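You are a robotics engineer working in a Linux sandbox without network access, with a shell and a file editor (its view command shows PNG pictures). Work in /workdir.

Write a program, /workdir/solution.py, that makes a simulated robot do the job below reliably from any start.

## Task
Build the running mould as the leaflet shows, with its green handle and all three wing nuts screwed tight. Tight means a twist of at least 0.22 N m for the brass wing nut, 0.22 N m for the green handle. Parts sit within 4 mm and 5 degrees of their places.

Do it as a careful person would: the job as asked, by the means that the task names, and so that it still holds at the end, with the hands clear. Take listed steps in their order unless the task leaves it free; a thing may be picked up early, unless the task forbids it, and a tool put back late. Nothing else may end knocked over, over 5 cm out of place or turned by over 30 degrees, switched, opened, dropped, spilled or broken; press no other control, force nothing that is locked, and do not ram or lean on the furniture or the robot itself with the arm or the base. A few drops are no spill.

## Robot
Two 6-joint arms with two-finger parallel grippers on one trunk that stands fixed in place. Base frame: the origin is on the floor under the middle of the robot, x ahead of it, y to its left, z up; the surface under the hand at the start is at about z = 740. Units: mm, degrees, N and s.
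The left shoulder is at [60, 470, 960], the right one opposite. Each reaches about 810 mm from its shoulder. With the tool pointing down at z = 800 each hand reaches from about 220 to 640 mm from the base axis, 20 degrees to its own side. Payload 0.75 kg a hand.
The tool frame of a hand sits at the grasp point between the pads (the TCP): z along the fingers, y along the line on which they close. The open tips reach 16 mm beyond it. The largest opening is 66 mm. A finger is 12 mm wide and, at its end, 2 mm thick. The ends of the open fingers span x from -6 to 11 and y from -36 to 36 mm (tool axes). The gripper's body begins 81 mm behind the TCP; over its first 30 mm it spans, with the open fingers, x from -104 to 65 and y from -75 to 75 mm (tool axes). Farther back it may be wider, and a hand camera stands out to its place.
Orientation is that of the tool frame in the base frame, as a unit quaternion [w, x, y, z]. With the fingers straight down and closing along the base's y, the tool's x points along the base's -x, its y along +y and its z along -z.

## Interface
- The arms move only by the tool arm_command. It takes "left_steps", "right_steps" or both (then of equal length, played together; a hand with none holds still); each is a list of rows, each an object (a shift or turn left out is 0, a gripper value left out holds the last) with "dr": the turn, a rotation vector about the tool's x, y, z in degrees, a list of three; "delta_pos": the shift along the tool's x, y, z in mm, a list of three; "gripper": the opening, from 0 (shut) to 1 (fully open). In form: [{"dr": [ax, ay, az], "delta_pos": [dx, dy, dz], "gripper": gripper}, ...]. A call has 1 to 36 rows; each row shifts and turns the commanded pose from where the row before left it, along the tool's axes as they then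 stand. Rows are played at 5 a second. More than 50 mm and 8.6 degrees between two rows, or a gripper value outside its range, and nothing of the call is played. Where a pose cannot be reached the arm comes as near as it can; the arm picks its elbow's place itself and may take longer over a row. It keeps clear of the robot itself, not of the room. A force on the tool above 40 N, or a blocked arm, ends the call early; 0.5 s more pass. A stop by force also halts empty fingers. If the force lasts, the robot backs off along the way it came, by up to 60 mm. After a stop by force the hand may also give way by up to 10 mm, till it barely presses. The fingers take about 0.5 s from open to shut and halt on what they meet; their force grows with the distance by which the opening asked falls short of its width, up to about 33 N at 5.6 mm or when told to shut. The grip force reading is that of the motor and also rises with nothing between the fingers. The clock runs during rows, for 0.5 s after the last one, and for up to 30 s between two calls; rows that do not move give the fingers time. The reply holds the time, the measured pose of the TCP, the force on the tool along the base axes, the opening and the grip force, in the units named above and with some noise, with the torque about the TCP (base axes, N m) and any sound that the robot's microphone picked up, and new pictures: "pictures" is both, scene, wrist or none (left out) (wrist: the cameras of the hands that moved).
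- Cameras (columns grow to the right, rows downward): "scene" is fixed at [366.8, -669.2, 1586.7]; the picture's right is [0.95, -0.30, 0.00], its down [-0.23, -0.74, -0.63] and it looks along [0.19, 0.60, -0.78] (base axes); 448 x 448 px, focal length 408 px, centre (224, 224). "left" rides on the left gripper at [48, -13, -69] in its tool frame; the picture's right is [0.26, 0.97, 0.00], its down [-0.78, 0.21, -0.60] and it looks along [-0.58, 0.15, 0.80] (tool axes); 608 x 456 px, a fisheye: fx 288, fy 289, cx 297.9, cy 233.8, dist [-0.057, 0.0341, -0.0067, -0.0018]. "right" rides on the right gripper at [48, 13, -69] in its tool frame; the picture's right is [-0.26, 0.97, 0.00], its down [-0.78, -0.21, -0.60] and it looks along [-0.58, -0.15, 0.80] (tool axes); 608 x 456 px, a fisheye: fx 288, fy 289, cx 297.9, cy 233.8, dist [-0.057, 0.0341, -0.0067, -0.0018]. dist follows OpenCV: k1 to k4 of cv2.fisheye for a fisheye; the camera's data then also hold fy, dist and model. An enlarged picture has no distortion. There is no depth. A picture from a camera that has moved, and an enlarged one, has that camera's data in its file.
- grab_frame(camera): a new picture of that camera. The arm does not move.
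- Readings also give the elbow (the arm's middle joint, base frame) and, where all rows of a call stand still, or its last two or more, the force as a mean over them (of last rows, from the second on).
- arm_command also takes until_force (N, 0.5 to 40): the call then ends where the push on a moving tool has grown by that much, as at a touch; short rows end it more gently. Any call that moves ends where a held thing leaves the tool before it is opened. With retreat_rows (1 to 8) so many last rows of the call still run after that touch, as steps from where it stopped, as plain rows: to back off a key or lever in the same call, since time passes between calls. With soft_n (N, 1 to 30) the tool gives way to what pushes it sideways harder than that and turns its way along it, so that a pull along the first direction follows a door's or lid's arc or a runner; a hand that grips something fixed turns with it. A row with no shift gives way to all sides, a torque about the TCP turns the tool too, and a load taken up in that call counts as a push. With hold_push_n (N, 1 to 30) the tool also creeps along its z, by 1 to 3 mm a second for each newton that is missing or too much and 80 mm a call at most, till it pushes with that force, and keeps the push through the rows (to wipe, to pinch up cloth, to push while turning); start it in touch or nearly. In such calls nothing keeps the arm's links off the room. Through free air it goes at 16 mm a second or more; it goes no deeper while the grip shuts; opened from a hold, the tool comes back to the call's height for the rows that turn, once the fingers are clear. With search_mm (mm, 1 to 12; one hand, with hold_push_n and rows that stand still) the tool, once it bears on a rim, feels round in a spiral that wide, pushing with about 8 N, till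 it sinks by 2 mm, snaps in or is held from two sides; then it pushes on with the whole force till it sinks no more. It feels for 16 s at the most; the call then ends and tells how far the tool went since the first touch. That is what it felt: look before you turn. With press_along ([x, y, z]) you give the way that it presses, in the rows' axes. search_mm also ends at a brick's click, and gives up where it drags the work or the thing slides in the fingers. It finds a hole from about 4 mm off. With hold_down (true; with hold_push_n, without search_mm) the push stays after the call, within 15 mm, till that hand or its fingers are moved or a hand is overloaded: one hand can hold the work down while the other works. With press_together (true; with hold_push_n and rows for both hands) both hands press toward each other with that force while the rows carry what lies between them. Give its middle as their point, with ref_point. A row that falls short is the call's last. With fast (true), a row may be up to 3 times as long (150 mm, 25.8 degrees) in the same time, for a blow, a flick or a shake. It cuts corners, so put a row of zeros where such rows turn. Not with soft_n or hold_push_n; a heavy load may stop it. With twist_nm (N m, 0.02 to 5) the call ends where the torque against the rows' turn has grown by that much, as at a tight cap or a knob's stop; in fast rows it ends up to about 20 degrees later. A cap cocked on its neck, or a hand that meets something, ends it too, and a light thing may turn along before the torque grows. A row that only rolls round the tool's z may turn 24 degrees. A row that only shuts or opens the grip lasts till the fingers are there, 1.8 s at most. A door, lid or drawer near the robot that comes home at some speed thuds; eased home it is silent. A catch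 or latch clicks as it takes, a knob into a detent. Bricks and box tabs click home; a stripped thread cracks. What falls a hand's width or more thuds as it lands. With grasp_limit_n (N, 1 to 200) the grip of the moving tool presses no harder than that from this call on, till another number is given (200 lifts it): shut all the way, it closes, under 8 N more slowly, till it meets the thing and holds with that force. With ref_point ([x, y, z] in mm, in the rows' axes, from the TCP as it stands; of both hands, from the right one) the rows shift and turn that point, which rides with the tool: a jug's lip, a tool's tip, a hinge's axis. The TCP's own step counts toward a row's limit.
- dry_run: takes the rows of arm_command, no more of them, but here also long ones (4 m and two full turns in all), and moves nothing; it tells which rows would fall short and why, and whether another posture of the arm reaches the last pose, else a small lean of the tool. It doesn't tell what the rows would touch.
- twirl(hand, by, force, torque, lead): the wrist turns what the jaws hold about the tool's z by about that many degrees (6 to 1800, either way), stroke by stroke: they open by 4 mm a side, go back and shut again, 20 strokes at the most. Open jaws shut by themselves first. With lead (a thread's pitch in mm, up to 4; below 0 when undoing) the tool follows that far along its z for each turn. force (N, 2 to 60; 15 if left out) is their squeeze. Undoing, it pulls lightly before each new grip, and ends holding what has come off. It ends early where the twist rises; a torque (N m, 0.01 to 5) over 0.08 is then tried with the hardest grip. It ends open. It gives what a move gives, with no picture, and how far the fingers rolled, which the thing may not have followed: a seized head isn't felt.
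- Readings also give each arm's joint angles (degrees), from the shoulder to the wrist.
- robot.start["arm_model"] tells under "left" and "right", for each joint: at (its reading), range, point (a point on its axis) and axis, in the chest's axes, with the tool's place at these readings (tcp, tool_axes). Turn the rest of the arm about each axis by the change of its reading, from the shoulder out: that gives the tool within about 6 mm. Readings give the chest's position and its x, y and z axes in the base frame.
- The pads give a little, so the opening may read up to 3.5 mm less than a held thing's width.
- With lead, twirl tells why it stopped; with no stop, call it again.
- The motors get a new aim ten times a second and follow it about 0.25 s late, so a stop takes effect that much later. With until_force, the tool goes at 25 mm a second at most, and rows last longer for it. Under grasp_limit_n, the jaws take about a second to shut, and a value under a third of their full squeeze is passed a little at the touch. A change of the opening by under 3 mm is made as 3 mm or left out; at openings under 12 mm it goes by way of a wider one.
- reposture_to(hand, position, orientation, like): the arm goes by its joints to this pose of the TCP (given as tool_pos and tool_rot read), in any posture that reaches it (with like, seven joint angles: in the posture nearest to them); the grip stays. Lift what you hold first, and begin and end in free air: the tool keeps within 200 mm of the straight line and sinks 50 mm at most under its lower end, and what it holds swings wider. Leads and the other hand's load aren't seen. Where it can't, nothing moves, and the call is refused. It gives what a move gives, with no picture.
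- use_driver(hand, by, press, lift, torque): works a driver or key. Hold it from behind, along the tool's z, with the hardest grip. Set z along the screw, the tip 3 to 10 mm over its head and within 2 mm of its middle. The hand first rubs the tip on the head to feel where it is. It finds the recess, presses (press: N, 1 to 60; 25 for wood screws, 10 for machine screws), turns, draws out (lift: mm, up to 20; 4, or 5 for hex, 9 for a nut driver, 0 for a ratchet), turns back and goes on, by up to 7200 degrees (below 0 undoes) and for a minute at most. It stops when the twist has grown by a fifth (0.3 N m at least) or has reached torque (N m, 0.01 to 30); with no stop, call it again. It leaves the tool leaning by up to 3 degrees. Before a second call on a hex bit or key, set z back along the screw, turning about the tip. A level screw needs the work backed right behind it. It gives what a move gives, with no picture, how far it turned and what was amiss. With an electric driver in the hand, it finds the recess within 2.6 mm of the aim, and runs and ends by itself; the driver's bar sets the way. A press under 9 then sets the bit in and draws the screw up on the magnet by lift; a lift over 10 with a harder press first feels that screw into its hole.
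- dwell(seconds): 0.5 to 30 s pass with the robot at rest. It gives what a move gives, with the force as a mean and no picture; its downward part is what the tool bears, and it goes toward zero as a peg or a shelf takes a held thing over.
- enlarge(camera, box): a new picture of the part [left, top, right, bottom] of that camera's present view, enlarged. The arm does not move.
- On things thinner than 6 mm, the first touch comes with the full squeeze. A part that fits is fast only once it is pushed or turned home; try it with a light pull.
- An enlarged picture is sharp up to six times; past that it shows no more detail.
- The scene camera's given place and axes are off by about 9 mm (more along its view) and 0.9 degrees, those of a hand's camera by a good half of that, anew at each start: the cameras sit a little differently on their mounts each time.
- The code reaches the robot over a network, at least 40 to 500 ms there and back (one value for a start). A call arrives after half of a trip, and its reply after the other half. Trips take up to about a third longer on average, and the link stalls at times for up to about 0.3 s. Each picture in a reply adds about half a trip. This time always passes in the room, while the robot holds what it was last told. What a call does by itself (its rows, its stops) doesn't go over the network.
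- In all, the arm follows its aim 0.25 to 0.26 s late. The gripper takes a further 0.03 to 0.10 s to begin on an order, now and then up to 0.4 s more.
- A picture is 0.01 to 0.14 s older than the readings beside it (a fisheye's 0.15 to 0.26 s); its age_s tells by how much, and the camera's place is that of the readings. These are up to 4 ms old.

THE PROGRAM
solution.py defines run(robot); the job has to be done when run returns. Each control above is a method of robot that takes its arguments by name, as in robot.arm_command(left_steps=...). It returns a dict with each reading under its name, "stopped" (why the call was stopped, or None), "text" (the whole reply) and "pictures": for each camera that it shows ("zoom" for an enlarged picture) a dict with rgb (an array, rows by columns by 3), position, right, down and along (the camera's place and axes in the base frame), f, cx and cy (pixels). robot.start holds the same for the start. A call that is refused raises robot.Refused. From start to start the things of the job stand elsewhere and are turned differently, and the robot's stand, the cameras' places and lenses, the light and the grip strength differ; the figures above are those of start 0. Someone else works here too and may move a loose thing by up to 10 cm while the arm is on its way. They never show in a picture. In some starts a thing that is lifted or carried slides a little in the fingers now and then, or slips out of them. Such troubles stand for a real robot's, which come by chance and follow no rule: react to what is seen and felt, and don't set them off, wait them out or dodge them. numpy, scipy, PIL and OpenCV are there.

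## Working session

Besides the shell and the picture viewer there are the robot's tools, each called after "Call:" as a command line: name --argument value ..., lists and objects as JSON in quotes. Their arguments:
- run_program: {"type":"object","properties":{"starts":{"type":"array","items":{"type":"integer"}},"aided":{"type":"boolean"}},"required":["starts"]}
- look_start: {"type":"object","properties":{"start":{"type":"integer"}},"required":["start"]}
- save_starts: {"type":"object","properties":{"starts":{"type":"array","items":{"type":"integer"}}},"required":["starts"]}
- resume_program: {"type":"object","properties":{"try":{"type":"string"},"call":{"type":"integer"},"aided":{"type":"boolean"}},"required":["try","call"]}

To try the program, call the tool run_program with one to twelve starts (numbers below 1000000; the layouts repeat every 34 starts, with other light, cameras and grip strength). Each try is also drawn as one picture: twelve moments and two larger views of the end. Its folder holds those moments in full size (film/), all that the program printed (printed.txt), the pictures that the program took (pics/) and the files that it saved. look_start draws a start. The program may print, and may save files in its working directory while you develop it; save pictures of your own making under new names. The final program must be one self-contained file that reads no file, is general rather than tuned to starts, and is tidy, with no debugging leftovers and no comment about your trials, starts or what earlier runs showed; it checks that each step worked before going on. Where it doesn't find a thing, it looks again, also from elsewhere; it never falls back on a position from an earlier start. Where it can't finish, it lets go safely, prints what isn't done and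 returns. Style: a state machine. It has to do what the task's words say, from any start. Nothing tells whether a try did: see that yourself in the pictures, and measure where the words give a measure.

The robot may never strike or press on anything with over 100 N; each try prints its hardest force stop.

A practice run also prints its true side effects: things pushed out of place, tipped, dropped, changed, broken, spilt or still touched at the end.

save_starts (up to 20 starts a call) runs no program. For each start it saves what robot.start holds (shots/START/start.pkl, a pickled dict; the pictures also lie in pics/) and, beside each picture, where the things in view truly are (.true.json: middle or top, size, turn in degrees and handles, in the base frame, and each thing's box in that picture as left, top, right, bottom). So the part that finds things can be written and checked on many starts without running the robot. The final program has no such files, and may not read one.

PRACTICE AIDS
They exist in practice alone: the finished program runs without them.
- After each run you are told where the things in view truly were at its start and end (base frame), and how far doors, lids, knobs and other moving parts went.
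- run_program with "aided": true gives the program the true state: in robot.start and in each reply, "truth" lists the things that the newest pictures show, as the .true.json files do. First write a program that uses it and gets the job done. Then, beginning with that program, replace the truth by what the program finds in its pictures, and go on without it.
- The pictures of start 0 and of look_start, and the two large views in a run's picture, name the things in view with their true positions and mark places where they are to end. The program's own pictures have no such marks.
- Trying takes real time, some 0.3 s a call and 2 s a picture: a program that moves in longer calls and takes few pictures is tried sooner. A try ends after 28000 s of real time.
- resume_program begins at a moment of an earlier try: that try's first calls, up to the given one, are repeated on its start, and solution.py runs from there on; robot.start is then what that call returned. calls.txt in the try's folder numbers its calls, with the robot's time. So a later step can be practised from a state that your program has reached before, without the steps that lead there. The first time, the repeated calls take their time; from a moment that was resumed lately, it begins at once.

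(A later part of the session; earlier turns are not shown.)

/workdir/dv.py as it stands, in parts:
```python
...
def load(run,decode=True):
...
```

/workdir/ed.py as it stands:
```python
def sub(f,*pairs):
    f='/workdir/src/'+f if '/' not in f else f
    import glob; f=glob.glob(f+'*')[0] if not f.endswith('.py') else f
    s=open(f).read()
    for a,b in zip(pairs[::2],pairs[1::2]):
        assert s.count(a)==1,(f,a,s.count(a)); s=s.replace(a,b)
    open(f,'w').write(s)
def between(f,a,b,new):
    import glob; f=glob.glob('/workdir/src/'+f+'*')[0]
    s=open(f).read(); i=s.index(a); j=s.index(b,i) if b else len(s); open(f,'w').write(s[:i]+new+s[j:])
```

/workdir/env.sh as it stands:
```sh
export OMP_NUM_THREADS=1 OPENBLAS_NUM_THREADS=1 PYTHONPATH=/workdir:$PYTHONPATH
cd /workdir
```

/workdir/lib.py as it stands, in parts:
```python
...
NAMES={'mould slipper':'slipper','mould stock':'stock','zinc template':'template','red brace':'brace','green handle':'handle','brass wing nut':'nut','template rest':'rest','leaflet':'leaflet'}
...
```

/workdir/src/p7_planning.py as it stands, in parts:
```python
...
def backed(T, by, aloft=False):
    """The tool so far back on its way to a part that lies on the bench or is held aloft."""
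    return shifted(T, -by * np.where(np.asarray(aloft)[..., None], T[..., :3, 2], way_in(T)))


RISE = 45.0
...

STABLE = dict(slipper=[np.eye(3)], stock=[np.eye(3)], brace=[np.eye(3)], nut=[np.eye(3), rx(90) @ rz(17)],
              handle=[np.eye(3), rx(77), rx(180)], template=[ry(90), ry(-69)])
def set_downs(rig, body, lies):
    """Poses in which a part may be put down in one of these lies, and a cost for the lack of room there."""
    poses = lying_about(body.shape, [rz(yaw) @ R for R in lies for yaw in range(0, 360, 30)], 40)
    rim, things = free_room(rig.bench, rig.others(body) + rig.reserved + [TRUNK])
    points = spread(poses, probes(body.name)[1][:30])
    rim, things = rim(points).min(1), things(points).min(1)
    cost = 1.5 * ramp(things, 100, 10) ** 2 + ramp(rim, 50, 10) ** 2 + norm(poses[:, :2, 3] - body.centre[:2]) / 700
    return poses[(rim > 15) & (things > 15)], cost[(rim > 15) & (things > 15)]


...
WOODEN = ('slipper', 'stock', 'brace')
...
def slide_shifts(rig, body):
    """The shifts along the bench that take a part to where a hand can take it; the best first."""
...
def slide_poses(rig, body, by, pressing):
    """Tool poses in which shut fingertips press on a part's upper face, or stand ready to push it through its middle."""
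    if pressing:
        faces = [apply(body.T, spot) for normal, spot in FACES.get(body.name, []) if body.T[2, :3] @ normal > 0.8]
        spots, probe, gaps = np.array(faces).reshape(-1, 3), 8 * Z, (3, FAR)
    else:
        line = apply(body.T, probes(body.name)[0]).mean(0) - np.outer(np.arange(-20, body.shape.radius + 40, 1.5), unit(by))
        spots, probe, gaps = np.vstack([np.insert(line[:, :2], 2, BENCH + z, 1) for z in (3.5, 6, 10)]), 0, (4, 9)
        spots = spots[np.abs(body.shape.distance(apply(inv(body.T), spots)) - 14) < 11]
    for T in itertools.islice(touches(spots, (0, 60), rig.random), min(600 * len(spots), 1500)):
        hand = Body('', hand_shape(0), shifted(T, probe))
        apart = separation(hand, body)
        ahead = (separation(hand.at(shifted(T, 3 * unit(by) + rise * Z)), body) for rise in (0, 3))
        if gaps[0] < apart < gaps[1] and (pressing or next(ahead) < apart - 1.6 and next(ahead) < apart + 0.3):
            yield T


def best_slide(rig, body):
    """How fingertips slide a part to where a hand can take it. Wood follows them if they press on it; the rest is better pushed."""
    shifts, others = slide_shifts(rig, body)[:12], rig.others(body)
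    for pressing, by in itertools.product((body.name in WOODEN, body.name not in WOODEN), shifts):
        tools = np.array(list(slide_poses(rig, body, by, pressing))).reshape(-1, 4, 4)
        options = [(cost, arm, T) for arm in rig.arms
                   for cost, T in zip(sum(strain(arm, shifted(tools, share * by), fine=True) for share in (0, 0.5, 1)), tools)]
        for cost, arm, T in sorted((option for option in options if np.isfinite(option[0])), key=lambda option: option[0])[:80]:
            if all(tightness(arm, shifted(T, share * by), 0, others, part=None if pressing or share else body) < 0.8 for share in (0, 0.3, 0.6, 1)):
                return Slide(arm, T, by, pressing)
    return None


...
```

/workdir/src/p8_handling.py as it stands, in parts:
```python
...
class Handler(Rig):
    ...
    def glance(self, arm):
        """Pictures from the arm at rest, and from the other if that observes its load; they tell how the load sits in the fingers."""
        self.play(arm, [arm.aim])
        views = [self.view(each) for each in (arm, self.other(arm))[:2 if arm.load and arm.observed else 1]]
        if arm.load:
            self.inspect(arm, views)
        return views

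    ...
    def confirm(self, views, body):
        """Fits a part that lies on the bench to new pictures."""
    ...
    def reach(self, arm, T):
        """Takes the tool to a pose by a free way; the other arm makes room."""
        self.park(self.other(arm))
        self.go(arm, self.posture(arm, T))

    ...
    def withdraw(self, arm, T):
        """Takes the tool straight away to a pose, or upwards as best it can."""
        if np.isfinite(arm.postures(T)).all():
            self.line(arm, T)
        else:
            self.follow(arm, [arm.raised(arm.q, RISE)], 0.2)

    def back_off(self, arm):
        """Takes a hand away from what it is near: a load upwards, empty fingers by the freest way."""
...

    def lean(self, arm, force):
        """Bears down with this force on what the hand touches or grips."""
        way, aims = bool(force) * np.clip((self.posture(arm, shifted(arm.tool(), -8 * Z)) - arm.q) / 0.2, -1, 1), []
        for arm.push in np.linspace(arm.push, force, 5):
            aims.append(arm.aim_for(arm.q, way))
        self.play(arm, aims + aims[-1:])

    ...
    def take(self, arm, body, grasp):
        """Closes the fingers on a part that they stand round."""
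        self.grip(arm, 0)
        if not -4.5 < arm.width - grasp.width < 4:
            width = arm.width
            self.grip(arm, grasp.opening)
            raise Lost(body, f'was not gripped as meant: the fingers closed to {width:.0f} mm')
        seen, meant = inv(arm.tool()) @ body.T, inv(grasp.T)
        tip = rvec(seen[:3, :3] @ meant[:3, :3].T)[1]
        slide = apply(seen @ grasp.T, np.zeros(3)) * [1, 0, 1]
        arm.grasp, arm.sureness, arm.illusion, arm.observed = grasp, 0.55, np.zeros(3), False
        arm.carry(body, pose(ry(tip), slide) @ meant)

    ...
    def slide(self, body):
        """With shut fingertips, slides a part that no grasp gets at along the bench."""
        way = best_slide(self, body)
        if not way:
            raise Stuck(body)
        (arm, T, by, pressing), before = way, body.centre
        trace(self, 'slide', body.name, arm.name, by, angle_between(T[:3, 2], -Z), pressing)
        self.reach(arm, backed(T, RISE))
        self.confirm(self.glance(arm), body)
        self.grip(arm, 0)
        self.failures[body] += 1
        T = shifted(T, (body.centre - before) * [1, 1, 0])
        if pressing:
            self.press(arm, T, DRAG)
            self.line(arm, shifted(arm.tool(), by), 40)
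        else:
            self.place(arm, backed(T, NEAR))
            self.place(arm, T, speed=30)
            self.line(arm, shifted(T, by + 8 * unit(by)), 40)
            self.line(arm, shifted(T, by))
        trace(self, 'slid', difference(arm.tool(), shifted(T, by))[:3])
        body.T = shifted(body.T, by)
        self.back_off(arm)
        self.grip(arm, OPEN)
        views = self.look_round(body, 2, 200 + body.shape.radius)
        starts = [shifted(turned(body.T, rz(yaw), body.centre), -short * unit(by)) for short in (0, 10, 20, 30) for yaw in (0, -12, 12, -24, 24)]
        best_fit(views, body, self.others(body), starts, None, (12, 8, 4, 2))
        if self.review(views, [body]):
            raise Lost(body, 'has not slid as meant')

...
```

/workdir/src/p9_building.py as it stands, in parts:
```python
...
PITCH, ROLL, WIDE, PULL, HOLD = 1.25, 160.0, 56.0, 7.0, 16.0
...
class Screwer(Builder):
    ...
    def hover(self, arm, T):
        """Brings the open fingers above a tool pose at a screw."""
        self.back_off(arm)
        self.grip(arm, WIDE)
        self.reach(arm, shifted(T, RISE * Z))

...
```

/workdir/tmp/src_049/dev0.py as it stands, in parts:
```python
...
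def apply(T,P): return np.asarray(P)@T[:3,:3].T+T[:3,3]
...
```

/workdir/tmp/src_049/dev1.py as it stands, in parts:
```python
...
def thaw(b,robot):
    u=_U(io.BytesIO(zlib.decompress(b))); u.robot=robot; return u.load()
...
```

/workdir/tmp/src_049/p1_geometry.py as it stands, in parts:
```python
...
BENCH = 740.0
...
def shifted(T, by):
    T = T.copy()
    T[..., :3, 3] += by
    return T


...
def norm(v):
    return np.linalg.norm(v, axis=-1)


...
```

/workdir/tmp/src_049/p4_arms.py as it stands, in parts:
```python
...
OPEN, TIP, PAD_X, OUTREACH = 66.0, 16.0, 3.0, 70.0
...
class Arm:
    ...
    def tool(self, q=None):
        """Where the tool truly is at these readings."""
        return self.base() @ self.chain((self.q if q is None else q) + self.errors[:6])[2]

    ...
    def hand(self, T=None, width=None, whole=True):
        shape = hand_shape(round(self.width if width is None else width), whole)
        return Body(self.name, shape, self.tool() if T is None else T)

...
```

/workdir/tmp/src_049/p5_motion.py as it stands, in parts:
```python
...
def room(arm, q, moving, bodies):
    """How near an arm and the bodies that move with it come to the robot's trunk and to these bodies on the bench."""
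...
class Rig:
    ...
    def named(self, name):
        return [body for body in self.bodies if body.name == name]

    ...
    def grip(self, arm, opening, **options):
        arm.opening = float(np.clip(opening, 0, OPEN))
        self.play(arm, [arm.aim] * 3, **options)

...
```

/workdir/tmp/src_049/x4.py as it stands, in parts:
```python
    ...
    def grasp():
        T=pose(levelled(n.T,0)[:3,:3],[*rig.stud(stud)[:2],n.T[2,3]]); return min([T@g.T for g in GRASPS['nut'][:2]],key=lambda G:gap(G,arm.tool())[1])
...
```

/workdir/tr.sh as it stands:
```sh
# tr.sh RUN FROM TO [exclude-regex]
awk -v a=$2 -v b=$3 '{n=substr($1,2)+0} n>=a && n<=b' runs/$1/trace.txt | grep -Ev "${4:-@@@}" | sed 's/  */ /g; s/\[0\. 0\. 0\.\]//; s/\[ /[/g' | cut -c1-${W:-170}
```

```bash
. /workdir/env.sh; cd /workdir; cat > t_x.py <<'E'
from lib import *
for run in sys.argv[1:]:
    L=dv.load(run,False); seen={}
    for d in L:
        for t in d.get('truth') or []:
            if t['name'] not in NAMES: seen.setdefault((t['name'],tuple(t['centre']),tuple(t['size'])),d['_n'])
    print(run,seen)
E
timeout 500 python t_x.py $(ls runs | grep -E "^049|^046|^045")
```

```text
045_start1 {('drying plaster roundel', (830.0, 550.0, 753.0), (130.0, 130.0, 26.0)): 11, ('cornice sample', (830.0, 380.0, 751.0), (120.0, 132.0, 22.0)): 11}
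045_start14 {('drying plaster roundel', (780.0, 550.0, 753.0), (130.0, 130.0, 26.0)): 11, ('cornice sample', (780.0, 380.0, 751.0), (120.0, 132.0, 22.0)): 11}
045_start16 {('drying plaster roundel', (880.0, 600.0, 753.0), (130.0, 130.0, 26.0)): 11, ('cornice sample', (880.0, 430.0, 751.0), (120.0, 132.0, 22.0)): 11}
045_start25 {('drying plaster roundel', (830.0, 500.0, 753.0), (130.0, 130.0, 26.0)): 11, ('cornice sample', (830.0, 330.0, 751.0), (120.0, 132.0, 22.0)): 11}
045_start4 {('drying plaster roundel', (880.0, 500.0, 753.0), (130.0, 130.0, 26.0)): 11, ('cornice sample', (880.0, 330.0, 751.0), (120.0, 132.0, 22.0)): 14}
045_start9 {('drying plaster roundel', (930.0, 600.0, 753.0), (130.0, 130.0, 26.0)): 11, ('cornice sample', (930.0, 430.0, 751.0), (120.0, 132.0, 22.0)): 35}
046_start14 {('drying plaster roundel', (780.0, 550.0, 753.0), (130.0, 130.0, 26.0)): 11, ('cornice sample', (780.0, 380.0, 751.0), (120.0, 132.0, 22.0)): 11}
046_start21 {('drying plaster roundel', (830.0, 500.0, 753.0), (130.0, 130.0, 26.0)): 11, ('cornice sample', (830.0, 330.0, 751.0), (120.0, 132.0, 22.0)): 11}
046_start25 {('drying plaster roundel', (830.0, 500.0, 753.0), (130.0, 130.0, 26.0)): 11, ('cornice sample', (830.0, 330.0, 751.0), (120.0, 132.0, 22.0)): 11}
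046_start28 {('drying plaster roundel', (830.0, 450.0, 753.0), (130.0, 130.0, 26.0)): 11, ('cornice sample', (830.0, 280.0, 751.0), (120.0, 132.0, 22.0)): 14}
046_start7 {('drying plaster roundel', (880.0, 550.0, 753.0), (130.0, 130.0, 26.0)): 11, ('cornice sample', (880.0, 380.0, 751.0), (120.0, 132.0, 22.0)): 11}
046_start9 {('drying plaster roundel', (930.0, 600.0, 753.0), (130.0, 130.0, 26.0)): 11, ('cornice sample', (930.0, 430.0, 751.0), (120.0, 132.0, 22.0)): 35}
049_start36 {('drying plaster roundel', (830.0, 550.0, 753.0), (130.0, 130.0, 26.0)): 11, ('cornice sample', (830.0, 380.0, 751.0), (120.0, 132.0, 22.0)): 11}
049_start39 {('drying plaster roundel', (830.0, 450.0, 753.0), (130.0, 130.0, 26.0)): 11, ('cornice sample', (830.0, 280.0, 751.0), (120.0, 132.0, 22.0)): 14}
049_start42 {('drying plaster roundel', (780.0, 600.0, 753.0), (130.0, 130.0, 26.0)): 11, ('cornice sample', (780.0, 430.0, 751.0), (120.0, 132.0, 22.0)): 11}
049_start44 {('drying plaster roundel', (880.0, 550.0, 753.0), (130.0, 130.0, 26.0)): 11, ('cornice sample', (880.0, 380.0, 751.0), (120.0, 132.0, 22.0)): 11}
049_start45 {('cornice sample', (830.0, 530.0, 751.0), (120.0, 132.0, 22.0)): 11, ('drying plaster roundel', (830.0, 700.0, 753.0), (130.0, 130.0, 26.0)): 11}
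049_start46 {('drying plaster roundel', (830.0, 500.0, 753.0), (130.0, 130.0, 26.0)): 11, ('cornice sample', (830.0, 330.0, 751.0), (120.0, 132.0, 22.0)): 11}
049_start49 {('drying plaster roundel', (830.0, 650.0, 753.0), (130.0, 130.0, 26.0)): 11, ('cornice sample', (830.0, 480.0, 751.0), (120.0, 132.0, 22.0)): 11}
049_start51 {('drying plaster roundel', (780.0, 550.0, 753.0), (130.0, 130.0, 26.0)): 11, ('cornice sample', (780.0, 380.0, 751.0), (120.0, 132.0, 22.0)): 11}
049_start52 {('drying plaster roundel', (880.0, 600.0, 753.0), (130.0, 130.0, 26.0)): 11, ('cornice sample', (880.0, 430.0, 751.0), (120.0, 132.0, 22.0)): 11}
049_start53 {('drying plaster roundel', (830.0, 600.0, 753.0), (130.0, 130.0, 26.0)): 11, ('cornice sample', (830.0, 430.0, 751.0), (120.0, 132.0, 22.0)): 11}
049_start54 {('drying plaster roundel', (830.0, 650.0, 753.0), (130.0, 130.0, 26.0)): 11, ('cornice sample', (830.0, 480.0, 751.0), (120.0, 132.0, 22.0)): 11}
```

```bash
. /workdir/env.sh; cd /workdir; sed -i "s/^NAMES={/NAMES={'drying plaster roundel':'decor','cornice sample':'decor2',/" lib.py; cat > t_m2.py <<'E'
"""python t_m2.py RUN a b names.. : true moves of things"""
from lib import *
L=dv.load(sys.argv[1],False); last={}; a,b=int(sys.argv[2]),int(sys.argv[3]); names=sys.argv[4:]
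for d in L:
    if d['_n']>b: break
    for t in d.get('truth') or []:
        k=NAMES[t['name']]
        if k in names:
            v=(tuple(t['centre']),t['yaw'],t.get('tilt'))
            if v not in last and d['_n']>=a: print(d['_n'],d['_name'][:4],''.join(k[0] for k in d['_kw'] if 'steps' in k),k,*v,'L',d.get('left_tool_pos'),d.get('left_width'),'R',d.get('right_tool_pos'),d.get('right_width'))
            last[v]=1
E
timeout 100 python t_m2.py 049_start54 0 335 stock template rest | cut -c1-170; timeout 100 python - <<'E'
from lib import *
L=dv.load('049_start54',False)
for d in L:
    if (192<=d['_n']<=203 or 250<=d['_n']<=257) and d['_name']=='arm_command':
        print(d['_n'],[k[0] for k in d['_kw'] if 'steps' in k],d['left_tool_pos'],d['left_force'],d['left_width'])
E
```

```text
0 star  stock (519.0, 322.0, 791.0) -86.0 0 L [334.2, 114.8, 992.9] 66.0 R [370.7, -191.3, 1000.6] 66.0
0 star  template (509.0, 272.0, 744.0) -86.0 69 L [334.2, 114.8, 992.9] 66.0 R [370.7, -191.3, 1000.6] 66.0
0 star  rest (438.0, 450.0, 781.0) -90.0 0 L [334.2, 114.8, 992.9] 66.0 R [370.7, -191.3, 1000.6] 66.0
192 arm_ l stock (519.0, 320.0, 792.0) -86.0 2 L [528.5, 280.0, 825.0] 65.6 R [227.7, -566.4, 1068.2] 66.0
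195 arm_ l stock (520.0, 319.0, 769.0) -86.0 66 L [531.0, 279.0, 825.0] 0.0 R [227.7, -566.4, 1068.2] 66.0
195 arm_ l template (509.0, 271.0, 744.0) -86.0 69 L [531.0, 279.0, 825.0] 0.0 R [227.7, -566.4, 1068.2] 66.0
199 arm_ l stock (520.0, 320.0, 769.0) -86.0 67 L [492.5, 244.5, 769.1] 0.0 R [227.7, -566.4, 1068.2] 66.0
199 arm_ l template (508.0, 270.0, 744.0) -86.0 69 L [492.5, 244.5, 769.1] 0.0 R [227.7, -566.4, 1068.2] 66.0
192 ['l'] [528.5, 280.0, 825.0] [-4.7, 3.5, 3.0] 65.6
193 ['l'] [528.6, 279.9, 825.1] [-6.2, 2.8, 2.5] 65.6
195 ['l'] [531.0, 279.0, 825.0] [-1.1, -0.2, 0.9] 0.0
196 ['l'] [526.8, 280.6, 785.5] [-3.7, 1.9, -1.0] 0.0
197 ['l'] [528.4, 280.1, 775.8] [-1.6, -0.7, 0.0] 0.0
198 ['l'] [529.4, 279.3, 775.3] [-2.0, 0.2, 2.9] 0.0
199 ['l'] [492.5, 244.5, 769.1] [5.7, -3.6, -1.5] 0.0
200 ['l'] [494.1, 243.6, 781.3] [4.2, -2.6, -1.5] 0.0
201 ['l'] [496.0, 243.8, 816.1] [-3.3, 0.8, 0.0] 0.0
202 ['l'] [496.6, 243.2, 816.0] [0.9, -0.7, -0.6] 65.6
203 ['l'] [445.9, 239.6, 963.3] [-1.6, 0.5, -0.5] 65.6
251 ['l'] [618.6, 559.6, 809.1] [-3.0, -1.1, 0.3] 34.5
252 ['l'] [477.9, 316.9, 848.8] [0.6, 0.3, -0.1] 34.5
253 ['l'] [477.8, 316.9, 848.8] [1.1, -0.1, -0.3] 34.5
255 ['l'] [228.0, 565.4, 1067.9] [-0.2, -0.7, -0.1] 34.5
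256 ['l'] [348.9, 594.3, 954.1] [-0.1, -0.6, -0.4] 34.5
257 ['l'] [348.9, 594.2, 954.2] [0.1, -0.2, -0.8] 34.5
```

```bash
. /workdir/env.sh; cd /workdir; sed -n '/def hand(/,/^    def [a-z_]*(/p' src/p4_arms.py; python - <<'E'
from ed import *
sub('p8','''    def lean(self, arm, force):''','''    def ready(self, arm, opening):
        """Sets empty fingers to an opening, after raising them till they have the room for it."""
        self.back_off(arm)
        for _ in range(3):
            if room(arm, arm.q, [arm.hand(arm.tool(), width) for width in np.linspace(arm.width, opening, 4)], self.bodies) < 12:
                self.withdraw(arm, shifted(arm.tool(), 35 * Z))
        self.grip(arm, opening)

    def lean(self, arm, force):''',
'''        self.grip(arm, grasp.opening)
        for back, move in''','''        self.ready(arm, grasp.opening)
        for back, move in''',
'''        self.reach(arm, backed(T, RISE))
        self.confirm(self.glance(arm), body)
        self.grip(arm, 0)
''','''        self.ready(arm, 0)
        self.reach(arm, backed(T, RISE))
        self.confirm(self.glance(arm), body)
''','''        self.back_off(arm)
        self.grip(arm, OPEN)
        views =''','''        self.ready(arm, OPEN)
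        views =''')
sub('p9_','''        self.back_off(arm)
        self.grip(arm, WIDE)
        self.reach(arm, shifted(T, RISE * Z))''','''        self.ready(arm, WIDE)
        self.reach(arm, shifted(T, RISE * Z))''')
sub('p7','''        if gaps[0] < apart < gaps[1] and (pressing''','''        wrist = apply(T, hand.shape.corners[hand.shape.corners[:, 2] < 0])[:, 2].min() - BENCH
        if wrist > 10 and gaps[0] < apart < gaps[1] and (pressing''',
'''Wood follows them if they press on it; the rest is better pushed."""
    shifts, others = slide_shifts(rig, body)[:12], rig.others(body)
    for pressing, by in itertools.product((body.name in WOODEN, body.name not in WOODEN), shifts):''',
'''It is pushed; wood, where that cannot be, is pressed on and drawn."""
    shifts, others = slide_shifts(rig, body)[:12], rig.others(body)
    first = body.name in WOODEN and rig.failures[body] % 2 == 0
    for pressing, by in itertools.product((first, not first), shifts):''',
'''It is pushed; wood, where that cannot be, is pressed on and drawn."""''','''Wood mostly follows them if they press on it; the rest is better pushed."""''',
'''    rim, things = rim(points).min(1), things(points).min(1)
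''','''    rim, things = np.minimum(rim(points), FRONT - points[..., 0]).min(1), things(points).min(1)
''','''STABLE = dict(''','''FRONT = 710.0
STABLE = dict(''','''"""Poses in which a part may be put down in one of these lies, and a cost for the lack of room there."""''','''"""Poses in which a part may be put down on the bench's front in one of these lies, and a cost for the lack of room there."""''')
E
for x in "36 1105 1120" "36 1198 1232" "36 1401 1419" "36 1497 1535" "44 785 808" "44 884 899" "44 975 1010" "46 1130 1150" "46 1226 1260"; do set -- $x; echo "-- $1"; bash tr.sh 049_start$1 $2 $3 "track|feed|twist|sight|stroke|walked|==|in place" | cut -c1-150; done
```

```text
    def hand(self, T=None, width=None, whole=True):
        shape = hand_shape(round(self.width if width is None else width), whole)
        return Body(self.name, shape, self.tool() if T is None else T)

    def limbs(self, q=None):
-- 36
[1105] nut rS(338,-396|t1) rA(413,-51|t36) lA(413,-51|t101) lD(300,-200|t45) rD(300,-200|t0) rG(283,24|t0)
[1110] confirm nut 0.77 [0.08 -0.16 -0.5 0.14 -1.39 0.21]
[1114] confirm nut 0.72 [0.18 0.25 -0.38 0.31 0.06 -0.14]
[1118] Lost screw_on:2711>start_thread:2374>present:2336>bring:2085>pick:1986>withdraw:1915>line:959>follow:937>play:918 : the nut has slipped out of 
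-- 36
[1198] doubt nut 0.34 0.62 [4.11 1.13 2.71 -0.85 31.02 -1.17]
[1198] nut rS(341,-397|t30) rA(413,-51|t36) lA(413,-51|t101) lD(300,-200|t45) rD(300,-200|t0) rG(283,24|t0)
[1202] confirm nut 0.83 [0.07 -0.28 -0.08 -0.73 0.85 -0.61]
[1206] confirm nut 0.75 [-0.04 -0.19 -0.26 -0.01 0.39 0.02]
[1214] inspect nut 0.64 [-0.71 0.53 0.53 -0.64 -2.01 -0.43] 8.40 
[1214] nut rA(413,-51|t35) lA(413,-51|t101) lD(300,-200|t45) rD(300,-200|t0) rG(283,24|t0)
[1217] inspect nut 0.76 [0.08 0.02 -0.2 0.05 0.23 0.01] 8.40 
[1222] taker sees 0.64 [0.52 -0.18 -1.01 1.47 -0.24 1.09]
[1225] taker sees 0.66 [-0.14 -0.96 -1.07 -0.19 -1.72 0.32]
-- 36
[1401] nut rS(610,-437|t48) rD(580,-440|t45) rD(580,-440|t0) rG(429,-70|t0)
[1406] confirm nut 0.80 [1.73 0.5 -0.42 -1.13 2.56 0.14]
[1409] confirm nut 0.72 [-0.65 0.22 0.33 0.05 0.2 0.25]
[1416] inspect nut 0.70 [-0.38 0.16 0.08 0.2 -0.08 0.41] 39.60 
[1416] nut rD(580,-440|t45) rD(580,-440|t0) rG(429,-70|t0)
[1417] Lost screw_on:2711>start_thread:2374>present:2336>bring:2087>put:2002>reach:1906>go:1013>follow:937>play:918 : the nut has slipped out of the f
-- 36
[1497] doubt nut 0.00 0.80 [47.77 -28.37 3.25 12.91 -19.45 -18.94]
[1497] nut rS(682,-418|t29) rA(413,-51|t36) lA(413,-51|t101) lD(300,-200|t45) rD(300,-200|t0) rG(428,-70|t0)
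[1501] confirm nut 0.77 [0.69 -0.15 -0.21 -0.49 -0.07 -0.32]
[1505] confirm nut 0.75 [0.11 -0.28 -0.39 -0.72 0.78 -0.42]
[1510] inspect nut 0.74 [-0.64 0.02 2.52 0.69 -1.32 1.03] 8.40 
[1510] nut rA(413,-51|t36) lA(413,-51|t101) lD(300,-200|t45) rD(300,-200|t0) rG(428,-70|t0)
[1514] inspect nut 0.80 [0.26 0.15 -0.08 -0.19 1.08 -0.64] 8.40 
[1519] taker sees 0.68 [1.41 -0.16 -1.22 -2.88 1.72 -0.05]
[1524] taker sees 0.62 [-0.19 -0.64 1.11 -0.04 2.25 1.34]
[1530] inspect nut 0.61 [-0.56 0.47 1.35 -0.43 -1.59 0.22] 39.60 
[1530] nut lD(340,-160|t43) rD(340,-160|t0) rG(428,-70|t0)
[1533] Lost screw_on:2711>start_thread:2374>present:2336>bring:2087>put:2002>reach:1906>go:1013>follow:937>play:918 : the nut has slipped out of the f
-- 44
[793] nut rS(296,-431|t1) rA(421,-42|t95) lA(421,-42|t40) lD(380,-160|t45) rD(380,-160|t0) rG(339,6|t0)
[798] confirm nut 0.78 [0.25 -0.84 0.25 -0.08 1.97 -0.31]
[802] confirm nut 0.78 [0.41 -0.09 -0.91 -0.86 -2.18 0.33]
[806] Lost screw_on:2711>start_thread:2374>present:2336>bring:2085>pick:1986>withdraw:1915>line:959>follow:937>play:918 : the nut has slipped out of t
-- 44
[886] doubt nut 0.42 0.62 [1.46 -0.21 3.04 -1.18 25.81 0.23]
[886] nut rS(300,-433|t27) rA(329,-34|t38) lA(329,-34|t89) lD(340,-160|t35) rD(340,-160|t0) rG(338,6|t0)
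[890] confirm nut 0.75 [-0.82 0.74 0.29 2.37 3.19 -1.95]
[893] confirm nut 0.70 [0.07 0.2 -0.15 0.42 0.62 -0.14]
[897] Lost screw_on:2711>start_thread:2374>present:2336>bring:2085>pick:1986>withdraw:1915>line:959>follow:937>play:918 : the nut has slipped out of t
-- 44
[978] doubt nut 0.07 0.75 [-12.27 -2.51 -4.41 19.3 -28.34 -3.42]
[978] nut rS(286,-434|t18) rA(421,-42|t95) lA(421,-42|t40) lD(380,-160|t45) rD(380,-160|t0) rG(338,5|t0)
[982] confirm nut 0.74 [-0.19 -0.51 0.26 -1.62 2.01 0.16]
[986] confirm nut 0.75 [0.23 -0.18 -0.73 -0.26 -1.95 -0.01]
[993] inspect nut 0.70 [-0.34 0.74 0.53 -0.85 -1.81 -0.64] 8.60 
[993] nut rA(421,-42|t94) lA(421,-42|t40) lD(380,-160|t45) rD(380,-160|t0) rG(338,5|t0)
[996] inspect nut 0.79 [-0.14 0.04 0.42 -0.7 -1.45 -0.03] 8.60 
[1001] taker sees 0.72 [1.25 -1.19 -2.5 -0.56 2.11 0.13]
[1005] taker sees 0.68 [-0.11 0.74 0.78 0.3 -0.01 0.37]
-- 46
[1132] nut rS(277,-430|t1) rA(329,-34|t38) lA(329,-34|t99) lD(340,-200|t45) rD(340,-200|t0) rG(315,-22|t0)
[1137] confirm nut 0.70 [0.18 -0.33 -0.53 -1.7 0.59 0.81]
[1142] confirm nut 0.67 [0.18 -0.03 0.12 0.53 0.19 -0.15]
[1148] Lost screw_on:2711>start_thread:2374>present:2336>bring:2085>pick:1986>withdraw:1915>line:959>follow:937>play:918 : the nut has slipped out of 
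-- 46
[1228] doubt nut 0.38 0.69 [0.03 -1.5 3.84 29. -2.45 0.55]
[1228] nut rS(278,-435|t31) rA(329,-34|t38) lA(329,-34|t99) lD(340,-200|t45) rD(340,-200|t0) rG(314,-21|t0)
[1232] confirm nut 0.75 [0.31 0.46 -0.64 -2.32 0.3 -0.82]
[1238] confirm nut 0.67 [0.36 0.3 -0.3 2.18 -0.04 0.58]
[1245] inspect nut 0.65 [0.21 -0.42 0.34 0.31 -1.87 0.4 ] 8.60 
[1245] nut rA(329,-34|t37) lA(329,-34|t99) lD(340,-200|t45) rD(340,-200|t0) rG(314,-21|t0)
[1248] inspect nut 0.79 [0.96 0.24 0.55 0. 1.23 -0.82] 8.60 
[1253] taker sees 0.74 [1.51 0.82 -2.28 -0.32 1.33 -0.48]
[1256] taker sees 0.71 [-0.35 -0.48 0.71 -0.54 1.49 0.68]
```

```bash
. /workdir/env.sh; cd /workdir; for s in 39 52 53; do grep -E "Lost|Setback|Stuck|Stopped|doubt" runs/049_start$s/trace.txt | sed 's/  */ /g' | cut -c1-190; done; cat > t_cl.py <<'E'
"""python t_cl.py RUN.. : loose things that truly moved while no hand held or slid them, and near misses"""
from lib import *
for run in sys.argv[1:]:
    L=dv.load(run,False); last={}; print(run)
    for d in L:
        now={}
        for t in d.get('truth') or []:
            now.setdefault(NAMES[t['name']],[]).append(t)
        if d['_name']!='arm_command' or not d.get('_before'): 
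            for k,v in now.items(): last[k]=v if len(v)>=len(last.get(k,[])) else last[k]
            continue
        for k,v in now.items():
            old=last.get(k,[])
            if len(v)==len(old):
                for t in v:
                    o=min(old,key=lambda o:norm(np.subtract(o['centre'],t['centre'])))
                    far=min(norm(np.subtract(d[h+'_tool_pos'],t['centre'])) for h in('left','right'))
                    mv=norm(np.subtract(o['centre'],t['centre']))
                    if mv>2.5 and t['centre'][2]<800 and o['centre'][2]<800:
                        rig=thaw(d['_before'],None)
                        if not any(a.load and a.load.name==k for a in rig.arms) and not (k in('slipper','stock','template') and rig.bodies and any(b.base for b in rig.named('stock'))):
                            print('  ',d['_n'],k,o['centre'],t['centre'],o['yaw'],t['yaw'],t.get('tilt'),'hand',round(far))
            last[k]=v
E
timeout 560 python t_cl.py $(ls runs | grep ^049) | cut -c1-150
```

```text
[1179] Lost screw_on:2711>start_thread:2374>present:2336>bring:2085>pick:1974>confirm:1838 : the nut is not where it was
[1257] doubt nut 0.00 0.65 [ 21. -95.48 0.58 -1.35 -1.73 6.43]
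[132] Lost set_slipper:2698>make_room:2687>put_aside:2690>bring:2085>pick:1974>confirm:1838 : the nut is not where it was
[210] doubt nut 0.00 0.69 [24.2 44.51 -0.62 16.2 5.37 24.9 ]
[512] Lost screw_on:2711>start_thread:2374>present:2336>bring:2085>pick:1974>confirm:1838 : the handle is not where it was
[590] doubt handle 0.00 0.70 [ -14.14 -118.5 10.56 -43.54 -71.19 -79.67]
049_start36
   111 brace [259.0, -369.0, 746.0] [291.0, -338.0, 746.0] 86.0 86.0 0 hand 25
049_start39
   1177 nut [291.0, -243.0, 749.0] [311.0, -339.0, 749.0] -120.0 -114.0 0 hand 108
049_start42
049_start44
049_start45
   83 handle [297.0, -167.0, 757.0] [291.0, -168.0, 756.0] 98.0 151.0 75 hand 195
   113 template [373.0, 251.0, 744.0] [371.0, 246.0, 744.0] -160.0 -156.0 69 hand 40
049_start46
049_start49
   127 template [494.0, 551.0, 744.0] [515.0, 579.0, 744.0] -109.0 -103.0 69 hand 30
   179 template [515.0, 579.0, 744.0] [511.0, 580.0, 744.0] -103.0 -104.0 69 hand 108
   1401 nut [621.0, -111.0, 748.0] [625.0, -112.0, 746.0] 89.0 87.0 121 hand 46
   1417 nut [625.0, -112.0, 746.0] [587.0, -123.0, 747.0] 87.0 128.0 90 hand 124
049_start51
   450 handle [261.0, -79.0, 762.0] [262.0, -81.0, 764.0] 1.0 1.0 0 hand 20
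   777 brace [231.0, -289.0, 746.0] [238.0, -287.0, 746.0] 100.0 97.0 0 hand 60
   794 brace [238.0, -287.0, 746.0] [246.0, -286.0, 746.0] 97.0 92.0 0 hand 61
   811 brace [246.0, -286.0, 746.0] [276.0, -257.0, 746.0] 92.0 93.0 1 hand 31
049_start52
   130 nut [388.0, -248.0, 748.0] [409.0, -199.0, 747.0] 100.0 125.0 89 hand 71
049_start53
   510 handle [259.0, -75.0, 762.0] [241.0, -174.0, 757.0] 24.0 5.0 76 hand 128
049_start54
   195 stock [519.0, 320.0, 792.0] [520.0, 319.0, 769.0] -86.0 -86.0 66 hand 70
```

```bash
. /workdir/env.sh; cd /workdir; bash tr.sh 049_start49 1380 1460 "track|feed|twist|sight|stroke|walked|in place" | cut -c1-170; for s in 36 39 42 44 45 46 49 51 52 53 54; do echo -n "$s: "; grep -c "== RECOVER" runs/049_start$s/trace.txt | tr '\n' ' '; tail -1 runs/049_start$s/calls.txt; done
```

```text
[1392] == STOCK_NUT cpu 364 wall 3533
[1392] nut 
[1392] slide nut right [-46.19 19.13 0. ] 44.64 False
[1396] confirm nut 0.79 [0.72 0.3 -0.03 0.15 0.4 -0.31]
[1402] slid [2.59 -1.33 -0.32]
[1410] doubt nut 0.00 0.73 [50.59 -19.85 4.08 -0.14 31.99 -2.65]
[1410] nut 
[1410] slide nut right [-147.82 -61.23 0. ] 34.76 False
[1413] confirm nut 0.86 [-0.72 0.99 -0.39 0.45 -0.65 0.3 ]
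[1418] slid [-0.49 -1.31 -1.04]
[1426] doubt nut 0.00 0.73 [125.62 55.18 -3.43 -30.49 -31.44 -137.89]
[1426] nut rS(590,-118|t29) rD(545,-112|t28) rD(545,-112|t17) rA(421,-42|t95) lA(421,-42|t40) lD(540,200|t45) lD(540,200|t0) lG(440,92|t0)
[1430] confirm nut 0.78 [0.57 1.01 -0.12 0.05 0.49 -0.03]
[1435] confirm nut 0.80 [-0.2 0.12 0.05 -0.16 0.05 0.18]
[1442] inspect nut 0.72 [0.28 0.02 -0.31 -0.38 0.91 -0.71] 9.70 
[1442] nut rD(545,-112|t29) rD(545,-112|t17) rA(421,-42|t95) lA(421,-42|t40) lD(540,200|t45) lD(540,200|t0) lG(440,92|t0)
[1445] inspect nut 0.74 [-0.26 0.18 -0.11 -0.51 -0.77 -0.46] 9.70 
[1453] confirm nut 0.79 [-0.34 -0.06 -0.63 0.79 0.32 0.09]
[1453] nut rS(544,-112|t16) rA(421,-42|t95) lA(421,-42|t40) lD(540,200|t45) lD(540,200|t0) lG(440,92|t0)
[1457] confirm nut 0.74 [0.15 -0.32 0.3 2.05 -1.44 -0.22]
[1460] confirm nut 0.76 [-0.17 0.01 -0.62 -1.76 1.65 0.3 ]
36: 3 1888 3815.6 s dwell
39: 1 1450 2965.1 s dwell
42: 3 2054 3381.8 s dwell
44: 2 1793 2915.3 s dwell
45: 3 1716 2918.3 s dwell
46: 2 1783 3031.2 s dwell
49: 2 1753 2877.8 s dwell
51: 0 1678 3071.3 s dwell
52: 1 1656 2817.6 s dwell
53: 1 1680 3018.6 s dwell
54: 2 1669 3620.6 s dwell
```

View /workdir/runs/049_start52/film.png

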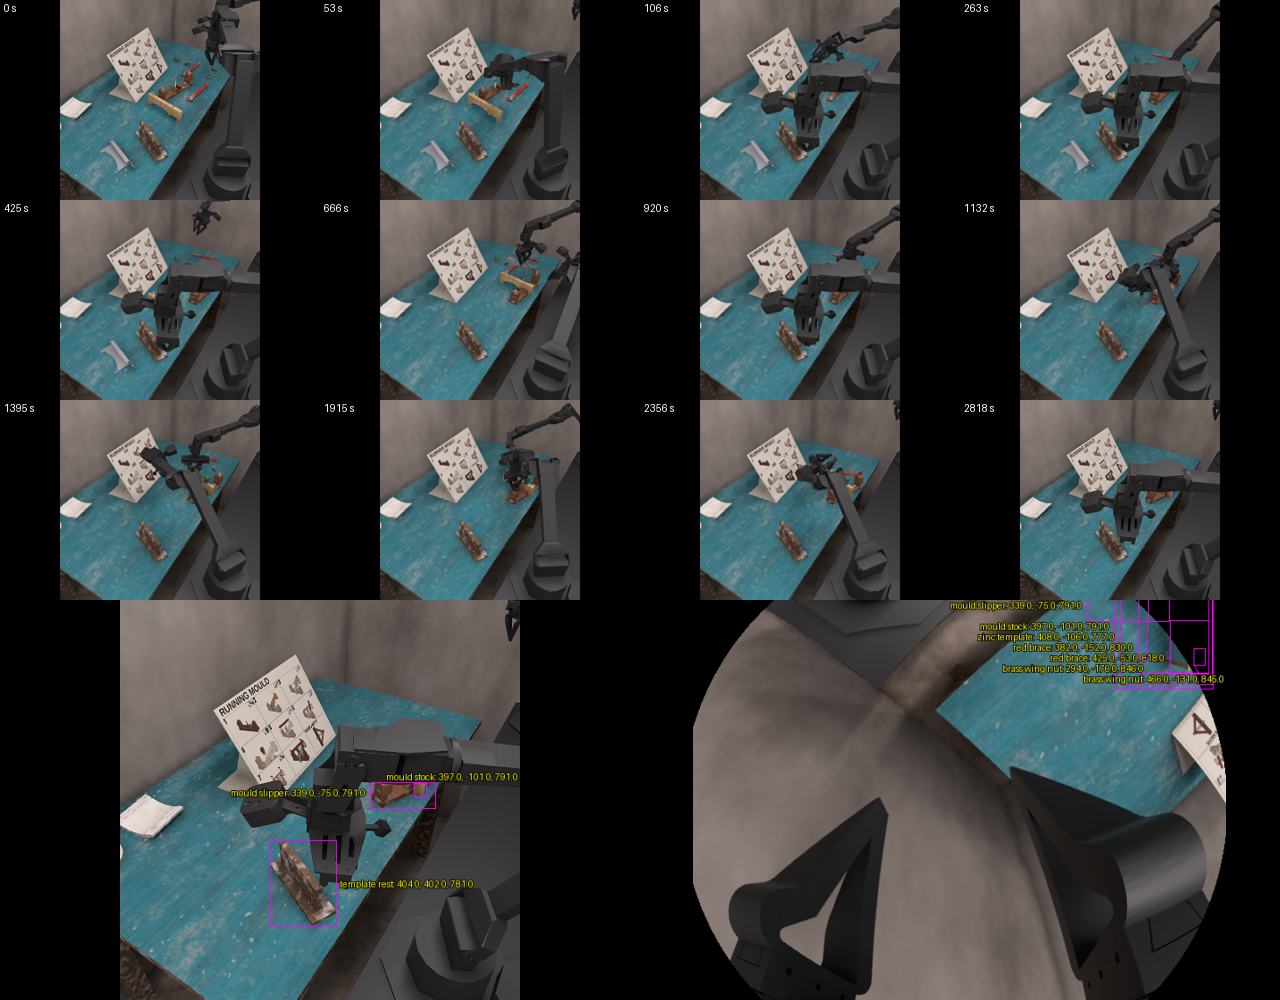

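```bash
. /workdir/env.sh; cd /workdir; cat tall.sh; timeout 560 bash tall.sh "n in (17,20,22,23)" 2>&1 | tail -12 | cut -c1-220
```

```text
. /workdir/env.sh
(timeout 1500 python tsim.py "n%2==0 and ${1:-True}" > tmp/s1 2>&1 & timeout 1500 python tsim.py "n%2==1 and ${1:-True}" > tmp/s2 2>&1; wait); cat tmp/s1 tmp/s2 | sort -n
    ~~~~~~~~~~~~^^^^^^^^^^^^^
    ~~~~~~~~~~~~^^^^^^^^^^^^^
  File "/workdir/src/p9_building.py", line 474, in tighten
  File "/workdir/src/p9_building.py", line 474, in tighten
  File "/workdir/src/p9z_job.py", line 152, in screw_on
  File "/workdir/src/p9z_job.py", line 152, in screw_on
  File "/workdir/tsim.py", line 38, in <module>
  File "/workdir/tsim.py", line 38, in <module>
Traceback (most recent call last):
Traceback (most recent call last):
TypeError: 'bool' object is not iterable
TypeError: 'bool' object is not iterable
```

```bash
. /workdir/env.sh; cd /workdir; grep -n "wrench" -A7 tsim.py src/kin0.py | cut -c1-220
```

```text
tsim.py:24:    def wrench(s,state,body,undo=False):
tsim.py-25-        c,arm,T,prop=s.team(state,body); s.log+=f'[{c:.1f}]'; return True
tsim.py:26:    def clamp(s,h): s.wrench(State.HANDLE,h)
tsim.py-27-V='-v' in sys.argv
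tsim.py-28-def trace(rig,*a):
tsim.py-29-    if a[0]=='site?': rig.log+=f'<{a[1][0]:.0f},{a[1][1]:.0f},{a[2]:.0f}:{a[3]:.0f}+{a[4]:.0f}>'
tsim.py-30-for run in RUNS:
tsim.py-31-    n=int(run.split('start')[1])
tsim.py-32-    if not eval(sys.argv[1]): continue
tsim.py-33-    t=time.time(); rig=rig_of(run); rig.__class__=Sim; rig.__dict__.update(site=None,trouble=None,parts={},finished={State.SURVEY},setbacks=collections.Counter(),log='')
```

```bash
. /workdir/env.sh; cd /workdir; sed -i 's/def wrench(s,state,body,undo=False)/def wrench(s,state,body,depth=0,undo=False)/; s/s.log+=f.\[{c:.1f}\].; return True/s.log+=f"[{c:.1f}]"; return [1,1]/' tsim.py; timeout 570 bash tall.sh "n in (17,20,22,23,24,27)" 2>&1 | tail -12 | cut -c1-420
```

```text
17 64s [340. 100.] 180  sl3 PRESS-br(inf>0.1,50) nu~14H | st2l te6Hr ha6ddl[1.6] br2r br2r nu2l[0.1] nu12ddddl[0.1] nu15Hddr[0.1]
20 69s [300.  60.] -80  sl4 PRESS-te(inf>0.0,50) nu~15H | st2l te5Hr ha9ddr[0.9] br9Hl br2r nu2l[0.1] nu5ddr[0.1] nu14Hddl[0.1]
22 33s [320. -60.] -100  sl3 br~6 | st6l te3l ha8ddddr[1.3] br3r br2r nu7ddl[0.1] nu5ddr[0.1] nu20Hddddr[0.5]
23 33s [320. -60.] -100  sl4 br~9 nu~15H | st3l te6Hr ha5ddr[1.0] br2r br2r nu2l[0.1] nu18Hddddr[0.1] nu6ddr[0.4]
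24 40s [320.   0.] 40  br~6 sl4 | st3l te6Hr ha5ddr[0.9] br2r br2l nu5ddr[0.1] nu8ddl[0.1] nu9ddddl[0.1]
27 46s [300.  60.] -80  br~5 sl6 | st2l te5Hl ha8ddr[1.0] br2l br2r nu10ddddl[0.1] nu5ddr[0.1] nu11ddddl[0.1]
```

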